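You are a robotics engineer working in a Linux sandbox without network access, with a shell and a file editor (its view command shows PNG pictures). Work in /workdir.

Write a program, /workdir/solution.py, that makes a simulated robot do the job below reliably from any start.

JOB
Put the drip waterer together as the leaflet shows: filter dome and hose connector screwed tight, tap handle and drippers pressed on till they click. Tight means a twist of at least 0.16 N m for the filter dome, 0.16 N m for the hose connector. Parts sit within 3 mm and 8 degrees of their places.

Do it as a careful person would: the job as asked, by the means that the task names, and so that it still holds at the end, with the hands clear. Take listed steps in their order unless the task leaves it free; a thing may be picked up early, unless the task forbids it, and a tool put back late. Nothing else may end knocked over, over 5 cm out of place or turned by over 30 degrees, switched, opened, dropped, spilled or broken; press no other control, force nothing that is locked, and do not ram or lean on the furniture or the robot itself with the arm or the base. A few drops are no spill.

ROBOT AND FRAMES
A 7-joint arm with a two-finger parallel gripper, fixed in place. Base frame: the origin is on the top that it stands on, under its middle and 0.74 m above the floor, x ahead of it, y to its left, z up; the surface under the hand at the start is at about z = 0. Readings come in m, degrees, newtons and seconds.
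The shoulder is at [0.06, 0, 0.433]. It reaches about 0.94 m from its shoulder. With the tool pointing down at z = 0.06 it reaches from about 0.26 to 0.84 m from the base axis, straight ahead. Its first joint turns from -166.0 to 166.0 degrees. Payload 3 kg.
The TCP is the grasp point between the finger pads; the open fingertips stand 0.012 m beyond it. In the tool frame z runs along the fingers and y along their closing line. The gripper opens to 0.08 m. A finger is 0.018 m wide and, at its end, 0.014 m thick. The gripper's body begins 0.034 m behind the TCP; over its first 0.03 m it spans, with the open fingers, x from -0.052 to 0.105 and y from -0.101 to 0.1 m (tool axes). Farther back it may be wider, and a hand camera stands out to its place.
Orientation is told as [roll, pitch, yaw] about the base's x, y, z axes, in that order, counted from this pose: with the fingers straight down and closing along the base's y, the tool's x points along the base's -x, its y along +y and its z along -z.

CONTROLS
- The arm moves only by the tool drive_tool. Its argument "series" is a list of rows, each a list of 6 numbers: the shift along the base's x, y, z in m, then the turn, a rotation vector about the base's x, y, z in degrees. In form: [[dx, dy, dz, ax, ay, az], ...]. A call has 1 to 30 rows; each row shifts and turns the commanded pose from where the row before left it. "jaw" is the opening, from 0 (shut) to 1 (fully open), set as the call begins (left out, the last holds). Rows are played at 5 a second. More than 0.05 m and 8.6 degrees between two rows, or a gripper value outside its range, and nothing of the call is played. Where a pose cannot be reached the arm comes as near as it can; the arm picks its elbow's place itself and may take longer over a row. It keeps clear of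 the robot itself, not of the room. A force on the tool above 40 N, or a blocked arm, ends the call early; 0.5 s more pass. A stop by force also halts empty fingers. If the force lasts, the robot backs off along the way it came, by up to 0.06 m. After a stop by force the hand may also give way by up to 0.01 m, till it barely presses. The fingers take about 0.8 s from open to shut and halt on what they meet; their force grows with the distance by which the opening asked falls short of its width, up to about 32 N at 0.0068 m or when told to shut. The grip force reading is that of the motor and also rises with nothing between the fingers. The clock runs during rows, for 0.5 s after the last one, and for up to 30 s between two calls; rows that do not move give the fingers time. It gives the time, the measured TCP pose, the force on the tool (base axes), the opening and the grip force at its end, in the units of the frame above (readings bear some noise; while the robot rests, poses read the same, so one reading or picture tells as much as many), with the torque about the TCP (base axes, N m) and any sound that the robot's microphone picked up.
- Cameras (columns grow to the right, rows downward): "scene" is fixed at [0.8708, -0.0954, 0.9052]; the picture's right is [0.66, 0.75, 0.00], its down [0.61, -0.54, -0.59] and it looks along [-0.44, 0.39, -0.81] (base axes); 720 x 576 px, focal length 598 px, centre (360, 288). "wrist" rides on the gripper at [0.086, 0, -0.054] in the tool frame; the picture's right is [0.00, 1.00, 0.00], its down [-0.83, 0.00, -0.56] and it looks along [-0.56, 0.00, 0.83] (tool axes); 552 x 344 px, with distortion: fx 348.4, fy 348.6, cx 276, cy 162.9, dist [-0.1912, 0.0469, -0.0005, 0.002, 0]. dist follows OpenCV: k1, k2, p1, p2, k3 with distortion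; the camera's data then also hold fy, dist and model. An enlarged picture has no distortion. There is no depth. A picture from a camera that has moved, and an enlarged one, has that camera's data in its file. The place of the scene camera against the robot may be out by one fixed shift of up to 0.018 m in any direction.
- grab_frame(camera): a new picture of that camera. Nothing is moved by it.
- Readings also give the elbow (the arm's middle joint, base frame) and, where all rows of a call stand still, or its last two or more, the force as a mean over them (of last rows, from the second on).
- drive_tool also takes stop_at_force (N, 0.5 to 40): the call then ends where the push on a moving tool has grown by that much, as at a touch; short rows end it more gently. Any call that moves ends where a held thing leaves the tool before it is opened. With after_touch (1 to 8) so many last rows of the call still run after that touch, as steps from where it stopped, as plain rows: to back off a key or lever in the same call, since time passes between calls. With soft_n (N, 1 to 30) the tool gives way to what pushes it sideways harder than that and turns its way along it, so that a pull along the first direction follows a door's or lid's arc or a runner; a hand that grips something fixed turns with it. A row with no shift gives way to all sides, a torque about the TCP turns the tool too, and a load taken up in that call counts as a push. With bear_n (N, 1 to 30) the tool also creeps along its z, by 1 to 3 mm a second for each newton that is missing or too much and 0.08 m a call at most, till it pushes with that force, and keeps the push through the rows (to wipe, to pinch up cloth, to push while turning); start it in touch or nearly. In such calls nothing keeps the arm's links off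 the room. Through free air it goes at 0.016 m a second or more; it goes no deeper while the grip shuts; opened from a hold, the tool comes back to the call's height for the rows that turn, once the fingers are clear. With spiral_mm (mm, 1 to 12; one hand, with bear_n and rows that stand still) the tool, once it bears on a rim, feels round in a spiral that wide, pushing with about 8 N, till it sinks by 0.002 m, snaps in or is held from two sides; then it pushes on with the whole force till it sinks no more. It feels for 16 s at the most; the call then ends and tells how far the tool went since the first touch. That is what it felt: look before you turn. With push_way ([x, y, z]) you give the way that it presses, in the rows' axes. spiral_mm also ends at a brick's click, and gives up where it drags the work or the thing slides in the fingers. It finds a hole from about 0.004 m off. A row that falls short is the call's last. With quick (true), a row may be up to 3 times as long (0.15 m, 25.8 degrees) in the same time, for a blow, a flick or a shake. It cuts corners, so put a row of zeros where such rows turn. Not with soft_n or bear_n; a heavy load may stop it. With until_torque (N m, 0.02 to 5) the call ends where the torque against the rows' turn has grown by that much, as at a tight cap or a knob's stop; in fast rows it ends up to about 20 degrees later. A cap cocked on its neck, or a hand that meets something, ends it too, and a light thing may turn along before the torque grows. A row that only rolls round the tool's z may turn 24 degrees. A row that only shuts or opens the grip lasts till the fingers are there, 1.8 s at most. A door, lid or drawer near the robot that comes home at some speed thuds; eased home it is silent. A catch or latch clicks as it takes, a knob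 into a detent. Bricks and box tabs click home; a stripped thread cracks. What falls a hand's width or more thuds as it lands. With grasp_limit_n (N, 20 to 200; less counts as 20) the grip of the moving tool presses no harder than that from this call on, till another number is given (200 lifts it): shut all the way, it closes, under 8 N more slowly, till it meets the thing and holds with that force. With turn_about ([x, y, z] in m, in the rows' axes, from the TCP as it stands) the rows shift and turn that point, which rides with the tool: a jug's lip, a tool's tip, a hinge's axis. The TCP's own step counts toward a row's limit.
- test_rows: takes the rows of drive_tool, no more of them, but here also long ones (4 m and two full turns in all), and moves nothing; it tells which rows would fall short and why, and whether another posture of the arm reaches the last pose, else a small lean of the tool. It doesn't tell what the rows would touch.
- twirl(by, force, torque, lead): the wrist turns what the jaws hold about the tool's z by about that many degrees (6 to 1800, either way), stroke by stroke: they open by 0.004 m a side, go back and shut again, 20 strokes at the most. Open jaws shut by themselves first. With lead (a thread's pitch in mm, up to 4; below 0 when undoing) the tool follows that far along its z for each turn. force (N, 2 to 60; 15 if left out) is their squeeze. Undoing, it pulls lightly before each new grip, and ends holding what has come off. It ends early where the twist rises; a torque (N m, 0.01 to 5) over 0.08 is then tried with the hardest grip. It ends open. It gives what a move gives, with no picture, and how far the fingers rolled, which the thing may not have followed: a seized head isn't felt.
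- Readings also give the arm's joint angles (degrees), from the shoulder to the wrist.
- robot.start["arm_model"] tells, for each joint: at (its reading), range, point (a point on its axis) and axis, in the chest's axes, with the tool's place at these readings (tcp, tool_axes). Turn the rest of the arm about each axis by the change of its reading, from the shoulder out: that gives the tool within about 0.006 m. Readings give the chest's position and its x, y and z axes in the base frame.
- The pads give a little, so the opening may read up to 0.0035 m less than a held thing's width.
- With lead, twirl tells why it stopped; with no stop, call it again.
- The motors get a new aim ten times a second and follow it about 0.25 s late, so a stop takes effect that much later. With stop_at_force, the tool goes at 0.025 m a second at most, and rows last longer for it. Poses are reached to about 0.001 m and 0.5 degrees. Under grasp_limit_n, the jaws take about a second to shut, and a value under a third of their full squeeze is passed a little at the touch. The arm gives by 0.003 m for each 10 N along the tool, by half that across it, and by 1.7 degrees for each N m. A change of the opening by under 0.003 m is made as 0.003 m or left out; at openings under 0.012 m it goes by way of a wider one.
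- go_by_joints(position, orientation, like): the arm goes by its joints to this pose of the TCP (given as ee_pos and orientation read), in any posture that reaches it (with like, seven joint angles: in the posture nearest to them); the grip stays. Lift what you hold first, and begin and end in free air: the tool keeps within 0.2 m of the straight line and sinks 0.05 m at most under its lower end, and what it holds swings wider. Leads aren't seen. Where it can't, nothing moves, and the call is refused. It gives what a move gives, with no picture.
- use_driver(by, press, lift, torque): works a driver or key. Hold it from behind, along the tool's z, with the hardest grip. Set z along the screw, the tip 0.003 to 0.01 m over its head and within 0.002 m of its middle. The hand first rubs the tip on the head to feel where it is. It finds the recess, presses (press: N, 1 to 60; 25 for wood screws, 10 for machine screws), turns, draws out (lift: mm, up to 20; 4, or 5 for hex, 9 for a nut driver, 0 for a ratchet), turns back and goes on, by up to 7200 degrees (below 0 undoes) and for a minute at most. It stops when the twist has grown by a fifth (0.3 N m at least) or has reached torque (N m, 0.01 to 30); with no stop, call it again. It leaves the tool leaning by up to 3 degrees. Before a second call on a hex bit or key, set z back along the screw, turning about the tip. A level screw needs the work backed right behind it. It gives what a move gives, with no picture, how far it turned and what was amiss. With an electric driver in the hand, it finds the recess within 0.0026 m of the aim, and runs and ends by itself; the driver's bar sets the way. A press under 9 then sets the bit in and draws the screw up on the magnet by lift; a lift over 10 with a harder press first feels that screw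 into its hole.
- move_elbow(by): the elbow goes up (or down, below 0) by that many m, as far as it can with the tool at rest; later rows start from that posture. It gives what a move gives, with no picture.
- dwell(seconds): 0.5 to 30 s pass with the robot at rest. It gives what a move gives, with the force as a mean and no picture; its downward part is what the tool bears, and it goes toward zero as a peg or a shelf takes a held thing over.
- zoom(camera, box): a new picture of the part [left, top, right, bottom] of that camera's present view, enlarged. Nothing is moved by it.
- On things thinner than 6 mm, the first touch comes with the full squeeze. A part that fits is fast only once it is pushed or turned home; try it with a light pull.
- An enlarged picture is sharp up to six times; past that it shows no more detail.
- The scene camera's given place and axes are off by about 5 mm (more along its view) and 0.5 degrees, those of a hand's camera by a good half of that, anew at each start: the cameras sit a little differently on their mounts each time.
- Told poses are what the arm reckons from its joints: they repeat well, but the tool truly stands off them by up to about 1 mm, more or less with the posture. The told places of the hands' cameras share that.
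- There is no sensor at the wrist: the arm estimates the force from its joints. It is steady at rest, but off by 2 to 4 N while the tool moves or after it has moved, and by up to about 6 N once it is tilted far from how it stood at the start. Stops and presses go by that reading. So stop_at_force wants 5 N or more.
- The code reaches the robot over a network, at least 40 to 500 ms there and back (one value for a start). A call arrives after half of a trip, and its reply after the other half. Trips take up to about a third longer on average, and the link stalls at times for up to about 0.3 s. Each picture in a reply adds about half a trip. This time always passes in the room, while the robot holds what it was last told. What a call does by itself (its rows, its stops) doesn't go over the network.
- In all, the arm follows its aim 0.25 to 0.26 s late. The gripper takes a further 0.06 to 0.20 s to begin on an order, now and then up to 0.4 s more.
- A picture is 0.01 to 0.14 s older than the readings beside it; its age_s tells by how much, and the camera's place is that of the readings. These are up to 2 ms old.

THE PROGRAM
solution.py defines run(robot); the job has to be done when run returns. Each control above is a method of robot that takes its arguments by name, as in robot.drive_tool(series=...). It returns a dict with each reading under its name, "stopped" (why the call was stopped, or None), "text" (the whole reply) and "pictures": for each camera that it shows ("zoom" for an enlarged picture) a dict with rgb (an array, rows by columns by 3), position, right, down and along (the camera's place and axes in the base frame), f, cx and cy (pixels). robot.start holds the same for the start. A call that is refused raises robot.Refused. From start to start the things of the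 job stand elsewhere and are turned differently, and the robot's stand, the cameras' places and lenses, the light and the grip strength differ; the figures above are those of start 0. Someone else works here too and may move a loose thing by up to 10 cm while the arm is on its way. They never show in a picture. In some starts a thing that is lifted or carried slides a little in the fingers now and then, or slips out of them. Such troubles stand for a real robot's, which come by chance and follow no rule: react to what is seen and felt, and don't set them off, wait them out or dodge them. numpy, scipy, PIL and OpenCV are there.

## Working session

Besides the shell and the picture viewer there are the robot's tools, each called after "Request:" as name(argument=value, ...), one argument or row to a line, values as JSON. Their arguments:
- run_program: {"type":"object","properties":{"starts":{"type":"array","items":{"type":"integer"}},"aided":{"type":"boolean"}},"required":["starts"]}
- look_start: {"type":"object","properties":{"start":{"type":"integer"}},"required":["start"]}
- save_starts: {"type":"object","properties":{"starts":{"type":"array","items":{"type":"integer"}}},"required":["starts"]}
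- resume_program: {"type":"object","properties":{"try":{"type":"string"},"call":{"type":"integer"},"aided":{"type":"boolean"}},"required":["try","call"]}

Start 0 reads:
clock: 0.0
ee_pos: [0.1293, 0.4924, 0.2578]
orientation: [0.1, 0.0, 0.0]
force: [0.0, 0.0, 0.0]
wrist_torque: [0.0, 0.0, 0.0]
grip_width: 0.08
finger_force: 0.0
joint angles: [82.8, 7.7, -0.7, 137.9, 0.2, 34.3, 81.9]
elbow: [0.077, 0.123, 0.735]
chest position: [-0.0001, -0.0, 0.433]
chest axes: [[1.0, -0.0004, 0.0], [0.0004, 1.0, 0.0], [0.0, 0.0, 1.0]]
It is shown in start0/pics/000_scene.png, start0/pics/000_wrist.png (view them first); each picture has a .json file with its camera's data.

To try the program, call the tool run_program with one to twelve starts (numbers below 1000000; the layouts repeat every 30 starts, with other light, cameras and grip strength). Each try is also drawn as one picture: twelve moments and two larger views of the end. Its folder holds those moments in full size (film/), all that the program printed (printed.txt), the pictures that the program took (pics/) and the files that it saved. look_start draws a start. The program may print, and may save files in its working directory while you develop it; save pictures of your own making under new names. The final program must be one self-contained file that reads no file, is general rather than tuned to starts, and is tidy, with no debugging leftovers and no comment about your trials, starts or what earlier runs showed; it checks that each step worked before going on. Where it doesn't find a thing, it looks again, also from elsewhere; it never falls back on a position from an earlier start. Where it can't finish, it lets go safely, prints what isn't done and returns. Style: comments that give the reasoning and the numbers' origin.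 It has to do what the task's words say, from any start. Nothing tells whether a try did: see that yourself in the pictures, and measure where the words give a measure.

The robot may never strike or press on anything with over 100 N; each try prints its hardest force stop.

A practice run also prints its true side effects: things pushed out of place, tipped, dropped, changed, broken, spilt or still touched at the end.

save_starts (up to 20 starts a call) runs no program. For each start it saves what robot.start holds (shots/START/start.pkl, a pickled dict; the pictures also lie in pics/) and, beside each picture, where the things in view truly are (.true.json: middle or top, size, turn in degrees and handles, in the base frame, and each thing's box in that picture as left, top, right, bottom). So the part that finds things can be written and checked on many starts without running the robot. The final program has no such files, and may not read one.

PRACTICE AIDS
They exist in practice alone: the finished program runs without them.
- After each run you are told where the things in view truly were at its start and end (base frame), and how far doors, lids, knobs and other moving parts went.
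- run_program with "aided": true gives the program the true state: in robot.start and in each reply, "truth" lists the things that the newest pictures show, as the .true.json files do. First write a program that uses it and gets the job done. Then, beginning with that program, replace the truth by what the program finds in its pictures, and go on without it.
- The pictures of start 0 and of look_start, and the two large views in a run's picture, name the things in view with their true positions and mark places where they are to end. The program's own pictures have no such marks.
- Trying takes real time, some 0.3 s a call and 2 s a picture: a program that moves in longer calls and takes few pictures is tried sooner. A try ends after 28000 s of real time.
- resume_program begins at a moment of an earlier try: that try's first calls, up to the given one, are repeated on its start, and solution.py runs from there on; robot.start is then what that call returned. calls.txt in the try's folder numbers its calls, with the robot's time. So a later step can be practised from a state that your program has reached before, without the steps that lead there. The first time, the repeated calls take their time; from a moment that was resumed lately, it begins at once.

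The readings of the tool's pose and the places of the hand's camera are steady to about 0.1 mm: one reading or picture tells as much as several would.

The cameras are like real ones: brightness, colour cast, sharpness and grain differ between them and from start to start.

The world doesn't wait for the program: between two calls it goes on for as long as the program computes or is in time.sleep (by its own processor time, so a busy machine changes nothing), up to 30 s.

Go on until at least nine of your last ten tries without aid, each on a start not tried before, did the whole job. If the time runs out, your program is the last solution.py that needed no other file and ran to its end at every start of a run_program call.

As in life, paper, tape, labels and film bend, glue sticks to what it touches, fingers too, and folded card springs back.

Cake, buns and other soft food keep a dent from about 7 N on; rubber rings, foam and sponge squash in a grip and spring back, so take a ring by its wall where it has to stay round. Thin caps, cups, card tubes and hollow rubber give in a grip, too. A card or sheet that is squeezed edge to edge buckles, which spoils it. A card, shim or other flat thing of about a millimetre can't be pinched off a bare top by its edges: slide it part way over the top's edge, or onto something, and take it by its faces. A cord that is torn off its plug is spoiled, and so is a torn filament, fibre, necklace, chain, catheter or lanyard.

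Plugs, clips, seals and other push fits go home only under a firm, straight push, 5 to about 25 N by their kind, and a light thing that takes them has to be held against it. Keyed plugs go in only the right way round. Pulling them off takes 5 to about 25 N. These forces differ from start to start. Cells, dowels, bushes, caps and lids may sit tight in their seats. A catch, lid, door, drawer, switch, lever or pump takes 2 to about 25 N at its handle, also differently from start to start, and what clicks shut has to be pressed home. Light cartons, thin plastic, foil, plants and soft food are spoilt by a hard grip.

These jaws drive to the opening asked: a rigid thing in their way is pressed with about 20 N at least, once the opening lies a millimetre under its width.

```bash
cd /workdir; ls -laR . | head -50; cat start0/pics/*.json; nproc; python3 -c "import cv2,scipy,numpy,sys;print(cv2.__version__,scipy.__version__,numpy.__version__,sys.version)"
```

```text
.:
total 16
drwxr-xr-x  4 agent agent 4096 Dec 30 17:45 .
drwxr-xr-x 22 root  root  4096 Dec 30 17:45 ..
drwxr-xr-x  2 agent agent 4096 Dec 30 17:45 pics
drwxr-xr-x  3 agent agent 4096 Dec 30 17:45 start0

./pics:
total 8
drwxr-xr-x 2 agent agent 4096 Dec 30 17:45 .
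drwxr-xr-x 4 agent agent 4096 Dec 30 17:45 ..

./start0:
total 12
drwxr-xr-x 3 agent agent 4096 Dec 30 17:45 .
drwxr-xr-x 4 agent agent 4096 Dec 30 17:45 ..
drwxr-xr-x 2 agent agent 4096 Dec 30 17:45 pics

./start0/pics:
total 880
drwxr-xr-x 2 agent agent   4096 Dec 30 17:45 .
drwxr-xr-x 3 agent agent   4096 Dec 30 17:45 ..
-rw-r--r-- 1 agent agent    198 Jan  1  1970 000_scene.json
-rw-r--r-- 1 agent agent 614264 Jan  1  1970 000_scene.png
-rw-r--r-- 1 agent agent    274 Jan  1  1970 000_wrist.json
-rw-r--r-- 1 agent agent 268945 Jan  1  1970 000_wrist.png
{"position": [0.8708, -0.0954, 0.9052], "right": [0.6629, 0.7487, 0.0], "down": [0.6061, -0.5366, -0.5871], "along": [-0.4396, 0.3892, -0.8095], "f": 597.5, "cx": 360.0, "cy": 288.0, "age_s": 0.061}{"position": [0.0431, 0.4932, 0.3121], "right": [0.0005, 1.0, 0.0001], "down": [0.8278, -0.0004, 0.5611], "along": [0.5611, -0.0002, -0.8278], "f": 348.4, "cx": 276.0, "cy": 162.9, "fy": 348.6, "dist": [-0.1912, 0.0469, -0.0005, 0.002, 0], "model": "radial", "age_s": 0.035}2
4.12.0 1.16.1 2.3.5 3.13.15 (main, Aug  5 2026, 12:25:43) [GCC 15.3.0]
```

View /workdir/start0/pics/000_scene.png

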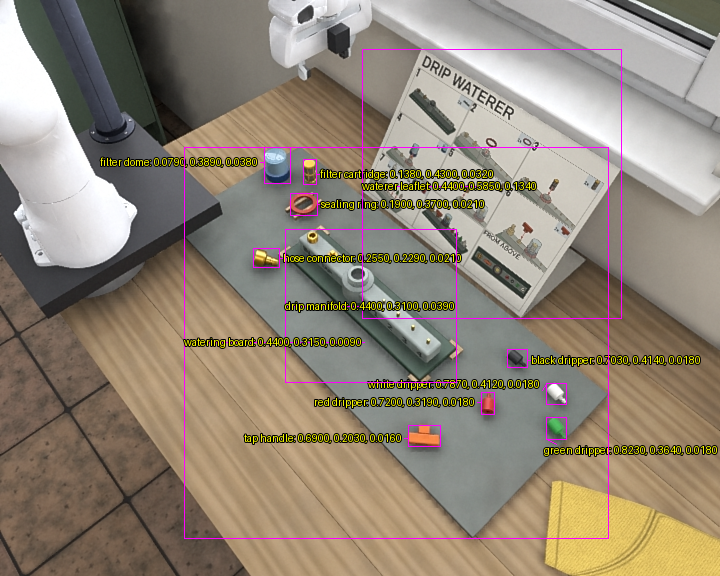

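View /workdir/start0/pics/000_wrist.png

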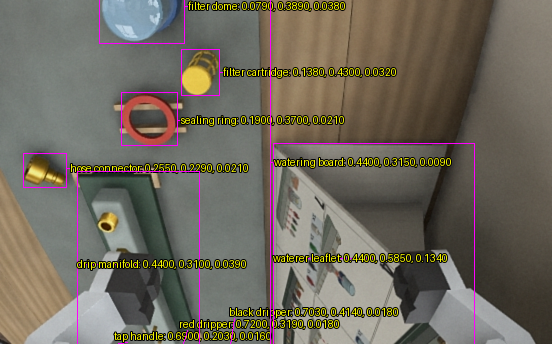

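Request:
save_starts(
  starts=[0,1,2,3,4,5,6,7,8,9,10,11],
)

```text
shots/0: start.pkl, pics/000_scene.true.json, pics/000_wrist.true.json
shots/1: start.pkl, pics/000_scene.true.json, pics/000_wrist.true.json
shots/2: start.pkl, pics/000_scene.true.json, pics/000_wrist.true.json
shots/3: start.pkl, pics/000_scene.true.json, pics/000_wrist.true.json
shots/4: start.pkl, pics/000_scene.true.json, pics/000_wrist.true.json
shots/5: start.pkl, pics/000_scene.true.json, pics/000_wrist.true.json
shots/6: start.pkl, pics/000_scene.true.json, pics/000_wrist.true.json
shots/7: start.pkl, pics/000_scene.true.json, pics/000_wrist.true.json
shots/8: start.pkl, pics/000_scene.true.json, pics/000_wrist.true.json
shots/9: start.pkl, pics/000_scene.true.json, pics/000_wrist.true.json
shots/10: start.pkl, pics/000_scene.true.json, pics/000_wrist.true.json
shots/11: start.pkl, pics/000_scene.true.json, pics/000_wrist.true.json
```

```bash
cd /workdir; cat > solution.py <<'E'
import numpy as np
def run(robot):
    print({k:v for k,v in robot.start.items() if k!='pictures'})
    r=robot.zoom(camera='scene',box=[360,40,630,320])
    print(r['text'])
    for b in ([390,60,510,160],[470,100,600,210],[370,130,490,230],[450,170,580,270],[440,220,560,320],[230,140,350,280],[280,220,400,320],[350,290,470,390],[400,340,580,460]):
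        r=robot.zoom(camera='scene',box=b)
    print({k:(v if k!='rgb' else v.shape) for k,v in r['pictures']['zoom'].items()})
E
```

```text
(no output)
```

Request:
run_program(
  starts=[0],
  aided=true,
)

```text
start 0: the program ran to its end; ended at 2 s after 10 calls; force stops 0; side effects: none; picture: runs/002_start0/film.png
truly, at the start (base frame, m): sealing ring middle [0.19, 0.37, 0.021], turned 0.0 degrees; filter cartridge middle [0.138, 0.43, 0.032], turned 65.0 degrees; filter dome middle [0.079, 0.389, 0.038], turned -7.0 degrees; hose connector middle [0.255, 0.229, 0.021], turned 42.0 degrees; tap handle middle [0.69, 0.203, 0.016], turned 43.0 degrees; red dripper middle [0.72, 0.319, 0.018], turned 126.0 degrees; black dripper middle [0.703, 0.414, 0.018], turned 0.0 degrees; green dripper middle [0.823, 0.364, 0.018], turned -11.0 degrees; white dripper middle [0.787, 0.412, 0.018], turned -9.0 degrees; waterer leaflet middle [0.44, 0.585, 0.134], turned 0.0 degrees; drip manifold middle [0.44, 0.31, 0.039], turned 0.0 degrees; watering board middle [0.44, 0.315, 0.009], turned 0.0 degrees
truly, at the end (base frame, m): sealing ring middle [0.19, 0.37, 0.021], turned 0.0 degrees; filter cartridge middle [0.138, 0.43, 0.032], turned 65.0 degrees; filter dome middle [0.079, 0.389, 0.038], turned -7.0 degrees; hose connector middle [0.255, 0.229, 0.021], turned 42.0 degrees; tap handle middle [0.69, 0.203, 0.016], turned 43.0 degrees; red dripper middle [0.72, 0.319, 0.018], turned 126.0 degrees; black dripper middle [0.703, 0.414, 0.018], turned 0.0 degrees; green dripper middle [0.823, 0.364, 0.018], turned -11.0 degrees; white dripper middle [0.787, 0.412, 0.018], turned -9.0 degrees; waterer leaflet middle [0.44, 0.585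, 0.134], turned 0.0 degrees; drip manifold middle [0.44, 0.31, 0.039], turned 0.0 degrees; watering board middle [0.44, 0.315, 0.009], turned 0.0 degrees
, 'foot_top_z': [0.008, 0.056]}, {'name': 'filter dome', 'centre': [0.079, 0.389, 0.038], 'size': [0.051, 0.051, 0.059], 'yaw': -7.0, 'tilt': 0, 'foot_top_z': [0.008, 0.067]}, {'name': 'hose connector', 'centre': [0.255, 0.229, 0.021], 'size': [0.032, 0.032, 0.043], 'yaw': 42.0, 'tilt': 109, 'foot_top_z': [-0.001, 0.043]}, {'name': 'tap handle', 'centre': [0.69, 0.203, 0.016], 'size': [0.048, 0.016, 0.028], 'yaw': 43.0, 'tilt': 97, 'foot_top_z': [0.006, 0.025]}, {'name': 'red dripper', 'centre': [0.72, 0.319, 0.018], 'size': [0.019, 0.019, 0.033], 'yaw': 126.0, 'tilt': 90, 'foot_top_z': [0.008, 0.027]}, {'name': 'black dripper', 'centre': [0.703, 0.414, 0.018], 'size': [0.019, 0.019, 0.033], 'yaw': 0.0, 'tilt': 90, 'foot_top_z': [0.008, 0.027]}, {'name': 'green dripper', 'centre': [0.823, 0.364, 0.018], 'size': [0.019, 0.019, 0.033], 'yaw': -11.0, 'tilt': 90, 'foot_top_z': [0.008, 0.027]}, {'name': 'white dripper', 'centre': [0.787, 0.412, 0.018], 'size': [0.019, 0.019, 0.033], 'yaw': -9.0, 'tilt': 90, 'foot_top_z': [0.008, 0.027]}, {'name': 'waterer leaflet', 'centre': [0.44, 0.585, 0.134], 'size': [0.42, 0.193, 0.265], 'yaw': 0.0, 'tilt': 1, 'foot_top_z': [0.0, 0.268]}, {'name': 'drip manifold', 'centre': [0.44, 0.31, 0.039], 'size': [0.36, 0.09, 0.061], 'yaw': 0.0, 'tilt': 0, 'foot_top_z': [0.008, 0.069]}, {'name': 'watering board', 'centre': [0.44, 0.315, 0.009], 'size': [0.8, 0.33, 0.018], 'yaw': 0.0, 'tilt': 0, 'foot_top_z': [0.0, 0.018]}], 'arm_model': {'at': [82.76, 7.73, -0.72, 137.9, 0.18, 34.28, 81.9], 'range': [[-164.0, 164.0], [-99.0, 99.0], [-164.0, 164.0], [6.0, 174.0], [-164.0, 164.0], [-33.0, 179.0], [-209.0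, 119.0]], 'point': [[0.06, 0.0, 0.0], [0.06, 0.0, 0.0], [0.0654, 0.0422, 0.3132], [0.0767, 0.1231, 0.3021], [0.1165, 0.4052, 0.0316], [0.1165, 0.4052, 0.0316], [0.1289, 0.4925, -0.0752]], 'axis': [[0.0, 0.0, 1.0], [-0.992, 0.126, 0.0], [0.017, 0.1335, 0.9909], [-0.9904, 0.1383, -0.0017], [0.0795, 0.5588, -0.8255], [-0.99, 0.1409, 0.0001], [0.0001, 0.0014, -1.0]], 'slides': [False, False, False, False, False, False, False], 'tcp': [0.129, 0.4926, -0.1752], 'tool_axes': [[-1.0, 0.0, -0.0001], [0.0, 1.0, 0.0014], [0.0001, 0.0014, -1.0]]}}
2.06 times; it has an f, cx and cy of its own
{'position': array([ 0.8708, -0.0954,  0.9052]), 'right': array([0.6629, 0.7487, 0.    ]), 'down': array([ 0.6061, -0.5366, -0.5871]), 'along': array([-0.4396,  0.3892, -0.8095]), 'f': 2390.2, 'cx': -160.0, 'cy': -160.0, 'age_s': 0.054, 'rgb': (576, 720, 3)}
```

```bash
cd /workdir; ls -R runs/002_start0; cat runs/002_start0/printed.txt; cat shots/0/pics/000_scene.true.json; ls shots/0/pics
```

```text
runs/002_start0:
calls.txt
film
film.png
pics
printed.txt
solution.py

runs/002_start0/film:
00_0s.png
01_0s.png
02_0s.png
03_0s.png
04_0s.png
05_0s.png
06_2s.png
07_2s.png
08_2s.png
09_2s.png
10_2s.png
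11_2s.png

runs/002_start0/pics:
000_scene.json
000_scene.png
000_wrist.json
000_wrist.png
001_zoom.json
001_zoom.png
002_zoom.json
002_zoom.png
003_zoom.json
003_zoom.png
004_zoom.json
004_zoom.png
005_zoom.json
005_zoom.png
006_zoom.json
006_zoom.png
007_zoom.json
007_zoom.png
008_zoom.json
008_zoom.png
009_zoom.json
009_zoom.png
010_zoom.json
010_zoom.png
{'stopped': None, 'text': 'clock: 0.0\nee_pos: [0.1293, 0.4924, 0.2578]\norientation: [0.1, 0.0, 0.0]\nforce: [0.0, 0.0, 0.0]\nwrist_torque: [0.0, 0.0, 0.0]\ngrip_width: 0.08\nfinger_force: 0.0\njoint angles: [82.8, 7.7, -0.7, 137.9, 0.2, 34.3, 81.9]\nelbow: [0.077, 0.123, 0.735]\nchest position: [-0.0001, -0.0, 0.433]\nchest axes: [[1.0, -0.0004, 0.0], [0.0004, 1.0, 0.0], [0.0, 0.0, 1.0]]', 'clock': 0.0, 'ee_pos': [0.1293, 0.4924, 0.2578], 'orientation': [0.1, 0.0, 0.0], 'force': [0.0, 0.0, 0.0], 'wrist_torque': [0.0, 0.0, 0.0], 'grip_width': 0.08, 'finger_force': 0.0, 'joint angles': [82.8, 7.7, -0.7, 137.9, 0.2, 34.3, 81.9], 'elbow': [0.077, 0.123, 0.735], 'chest position': [-0.0001, -0.0, 0.433], 'chest axes': [[1.0, -0.0004, 0.0], [0.0004, 1.0, 0.0], [0.0, 0.0, 1.0]], 'truth': [{'name': 'sealing ring', 'centre': [0.19, 0.37, 0.021], 'size': [0.054, 0.054, 0.005], 'yaw': 0.0, 'tilt': 0, 'foot_top_z': [0.018, 0.023]}, {'name': 'filter cartridge', 'centre': [0.138, 0.43, 0.032], 'size': [0.024, 0.024, 0.048], 'yaw': 65.0, 'tilt': 0, 'foot_top_z': [0.008, 0.056]}, {'name': 'filter dome', 'centre': [0.079, 0.389, 0.038], 'size': [0.051, 0.051, 0.059], 'yaw': -7.0, 'tilt': 0, 'foot_top_z': [0.008, 0.067]}, {'name': 'hose connector', 'centre': [0.255, 0.229, 0.021], 'size': [0.032, 0.032, 0.043], 'yaw': 42.0, 'tilt': 109, 'foot_top_z': [-0.001, 0.043]}, {'name': 'tap handle', 'centre': [0.69, 0.203, 0.016], 'size': [0.048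, 0.016, 0.028], 'yaw': 43.0, 'tilt': 97, 'foot_top_z': [0.006, 0.025]}, {'name': 'red dripper', 'centre': [0.72, 0.319, 0.018], 'size': [0.019, 0.019, 0.033], 'yaw': 126.0, 'tilt': 90, 'foot_top_z': [0.008, 0.027]}, {'name': 'black dripper', 'centre': [0.703, 0.414, 0.018], 'size': [0.019, 0.019, 0.033], 'yaw': 0.0, 'tilt': 90, 'foot_top_z': [0.008, 0.027]}, {'name': 'green dripper', 'centre': [0.823, 0.364, 0.018], 'size': [0.019, 0.019, 0.033], 'yaw': -11.0, 'tilt': 90, 'foot_top_z': [0.008, 0.027]}, {'name': 'white dripper', 'centre': [0.787, 0.412, 0.018], 'size': [0.019, 0.019, 0.033], 'yaw': -9.0, 'tilt': 90, 'foot_top_z': [0.008, 0.027]}, {'name': 'waterer leaflet', 'centre': [0.44, 0.585, 0.134], 'size': [0.42, 0.193, 0.265], 'yaw': 0.0, 'tilt': 1, 'foot_top_z': [0.0, 0.268]}, {'name': 'drip manifold', 'centre': [0.44, 0.31, 0.039], 'size': [0.36, 0.09, 0.061], 'yaw': 0.0, 'tilt': 0, 'foot_top_z': [0.008, 0.069]}, {'name': 'watering board', 'centre': [0.44, 0.315, 0.009], 'size': [0.8, 0.33, 0.018], 'yaw': 0.0, 'tilt': 0, 'foot_top_z': [0.0, 0.018]}], 'arm_model': {'at': [82.76, 7.73, -0.72, 137.9, 0.18, 34.28, 81.9], 'range': [[-164.0, 164.0], [-99.0, 99.0], [-164.0, 164.0], [6.0, 174.0], [-164.0, 164.0], [-33.0, 179.0], [-209.0, 119.0]], 'point': [[0.06, 0.0, 0.0], [0.06, 0.0, 0.0], [0.0654, 0.0422, 0.3132], [0.0767, 0.1231, 0.3021], [0.1165, 0.4052, 0.0316], [0.1165, 0.4052, 0.0316], [0.1289, 0.4925, -0.0752]], 'axis': [[0.0, 0.0, 1.0], [-0.992, 0.126, 0.0], [0.017, 0.1335, 0.9909], [-0.9904, 0.1383, -0.0017], [0.0795, 0.5588, -0.8255], [-0.99, 0.1409, 0.0001], [0.0001, 0.0014, -1.0]], 'slides': [False, False, False, False, False, False, False], 'tcp': [0.129, 0.4926, -0.1752], 'tool_axes': [[-1.0, 0.0, -0.0001], [0.0, 1.0, 0.0014], [0.0001, 0.0014, -1.0]]}}
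2.06 times; it has an f, cx and cy of its own
{'position': array([ 0.8708, -0.0954,  0.9052]), 'right': array([0.6629, 0.7487, 0.    ]), 'down': array([ 0.6061, -0.5366, -0.5871]), 'along': array([-0.4396,  0.3892, -0.8095]), 'f': 2390.2, 'cx': -160.0, 'cy': -160.0, 'age_s': 0.054, 'rgb': (576, 720, 3)}
{"time_s": 0.0, "things": [{"name": "sealing ring", "centre": [0.19, 0.37, 0.021], "size": [0.054, 0.054, 0.005], "yaw": 0.0, "tilt": 0, "foot_top_z": [0.018, 0.023], "box": [290, 193, 317, 215]}, {"name": "filter cartridge", "centre": [0.138, 0.43, 0.032], "size": [0.024, 0.024, 0.048], "yaw": 65.0, "tilt": 0, "foot_top_z": [0.008, 0.056], "box": [303, 159, 316, 184]}, {"name": "filter dome", "centre": [0.079, 0.389, 0.038], "size": [0.051, 0.051, 0.059], "yaw": -7.0, "tilt": 0, "foot_top_z": [0.008, 0.067], "box": [264, 147, 290, 183]}, {"name": "hose connector", "centre": [0.255, 0.229, 0.021], "size": [0.032, 0.032, 0.043], "yaw": 42.0, "tilt": 109, "foot_top_z": [-0.001, 0.043], "box": [253, 248, 279, 267]}, {"name": "tap handle", "centre": [0.69, 0.203, 0.016], "size": [0.048, 0.016, 0.028], "yaw": 43.0, "tilt": 97, "foot_top_z": [0.006, 0.025], "box": [408, 425, 440, 446]}, {"name": "red dripper", "centre": [0.72, 0.319, 0.018], "size": [0.019, 0.019, 0.033], "yaw": 126.0, "tilt": 90, "foot_top_z": [0.008, 0.027], "box": [481, 392, 494, 414]}, {"name": "black dripper", "centre": [0.703, 0.414, 0.018], "size": [0.019, 0.019, 0.033], "yaw": 0.0, "tilt": 90, "foot_top_z": [0.008, 0.027], "box": [507, 349, 527, 367]}, {"name": "green dripper", "centre": [0.823, 0.364, 0.018], "size": [0.019, 0.019, 0.033], "yaw": -11.0, "tilt": 90, "foot_top_z": [0.008, 0.027], "box": [546, 417, 566, 439]}, {"name": "white dripper", "centre": [0.787, 0.412, 0.018], "size": [0.019, 0.019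, 0.033], "yaw": -9.0, "tilt": 90, "foot_top_z": [0.008, 0.027], "box": [546, 383, 566, 404]}, {"name": "waterer leaflet", "centre": [0.44, 0.585, 0.134], "size": [0.42, 0.193, 0.265], "yaw": 0.0, "tilt": 1, "foot_top_z": [0.0, 0.268], "box": [362, 49, 621, 318]}, {"name": "drip manifold", "centre": [0.44, 0.31, 0.039], "size": [0.36, 0.09, 0.061], "yaw": 0.0, "tilt": 0, "foot_top_z": [0.008, 0.069], "box": [285, 229, 456, 382]}, {"name": "watering board", "centre": [0.44, 0.315, 0.009], "size": [0.8, 0.33, 0.018], "yaw": 0.0, "tilt": 0, "foot_top_z": [0.0, 0.018], "box": [184, 147, 608, 538]}]}000_scene.json
000_scene.png
000_scene.true.json
000_wrist.json
000_wrist.png
000_wrist.true.json
```

View /workdir/runs/002_start0/pics/001_zoom.png

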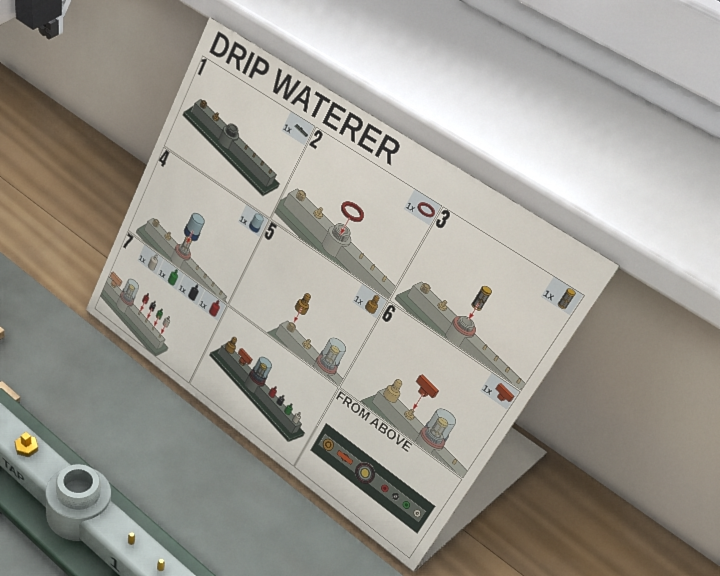

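View /workdir/runs/002_start0/film.png

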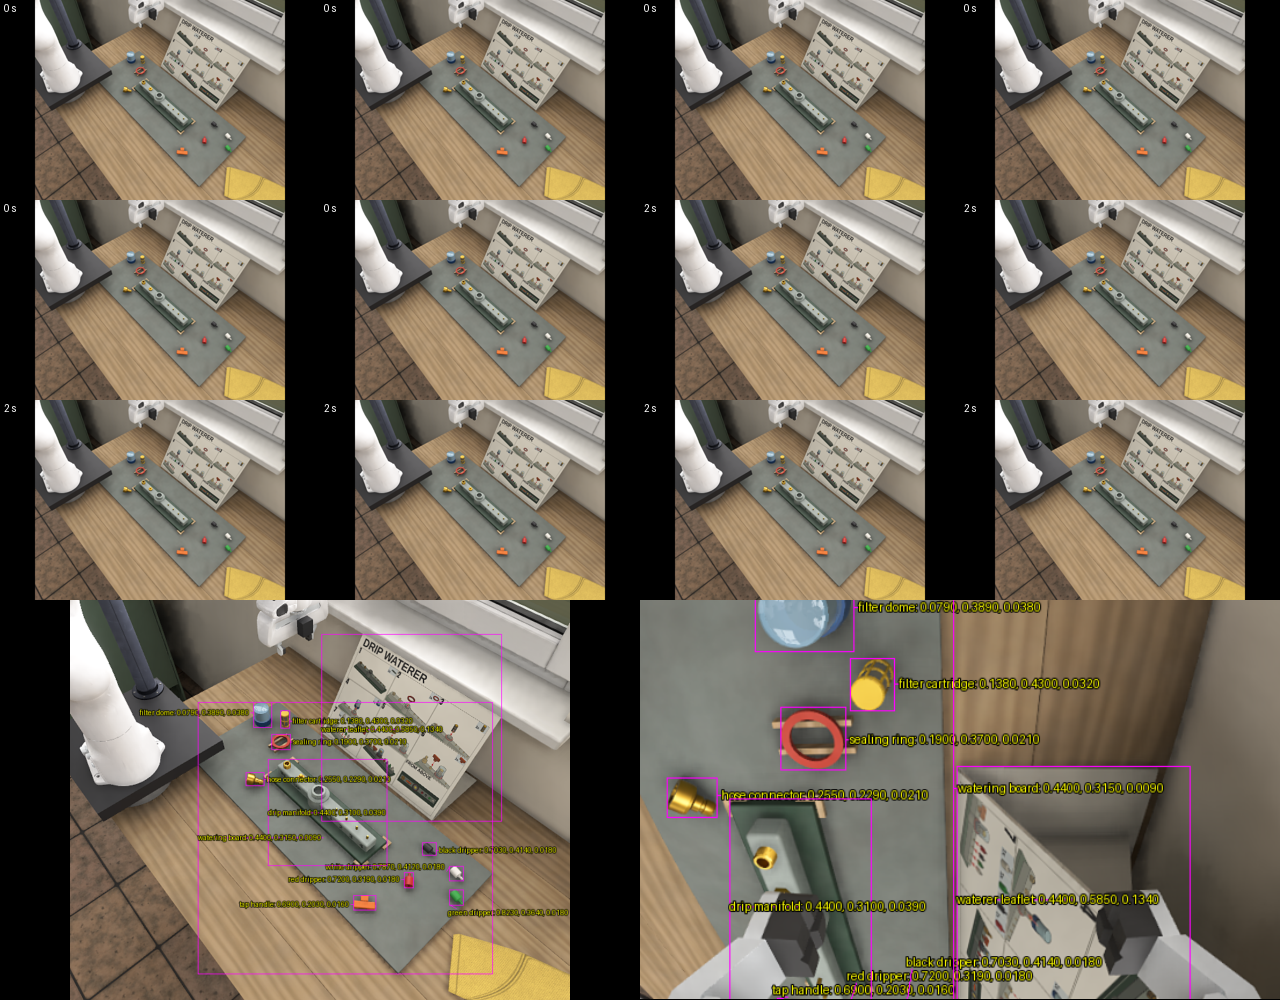

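```bash
cd /workdir; mkdir -p v; cat > mont.py <<'E'
import sys,cv2,numpy as np
def mont(files,out,cols=2,scale=1.0,label=True):
    ims=[cv2.imread(f) if isinstance(f,str) else f for f in files]
    ims=[cv2.resize(i,None,fx=scale,fy=scale,interpolation=cv2.INTER_AREA if scale<1 else cv2.INTER_CUBIC) for i in ims]
    h=max(i.shape[0] for i in ims);w=max(i.shape[1] for i in ims)
    rows=(len(ims)+cols-1)//cols
    M=np.zeros((rows*h,cols*w,3),np.uint8)
    for k,i in enumerate(ims):
        M[k//cols*h:k//cols*h+i.shape[0],k%cols*w:k%cols*w+i.shape[1]]=i
        if label and isinstance(files[k],str):
            t='/'.join(files[k].split('/')[-3:]).replace('pics/','').replace('.png','')
            cv2.putText(M,t,(k%cols*w+3,k//cols*h+12),cv2.FONT_HERSHEY_SIMPLEX,0.4,(0,255,255),1)
    cv2.imwrite(out,M)
if __name__=='__main__':
    mont(sys.argv[4:],sys.argv[1],int(sys.argv[2]),float(sys.argv[3]))
E
python3 mont.py v/a.png 2 1 runs/002_start0/pics/00[3-6]_zoom.png; python3 mont.py v/b.png 2 1 runs/002_start0/pics/00[7-9]_zoom.png runs/002_start0/pics/010_zoom.png; python3 mont.py v/c.png 3 0.8 shots/{1,2,3,4,5,6}/pics/000_scene.png;  python3 mont.py v/d.png 3 0.8 shots/{0,7,8,9,10,11}/pics/000_scene.png
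```

```text
(no output)
```

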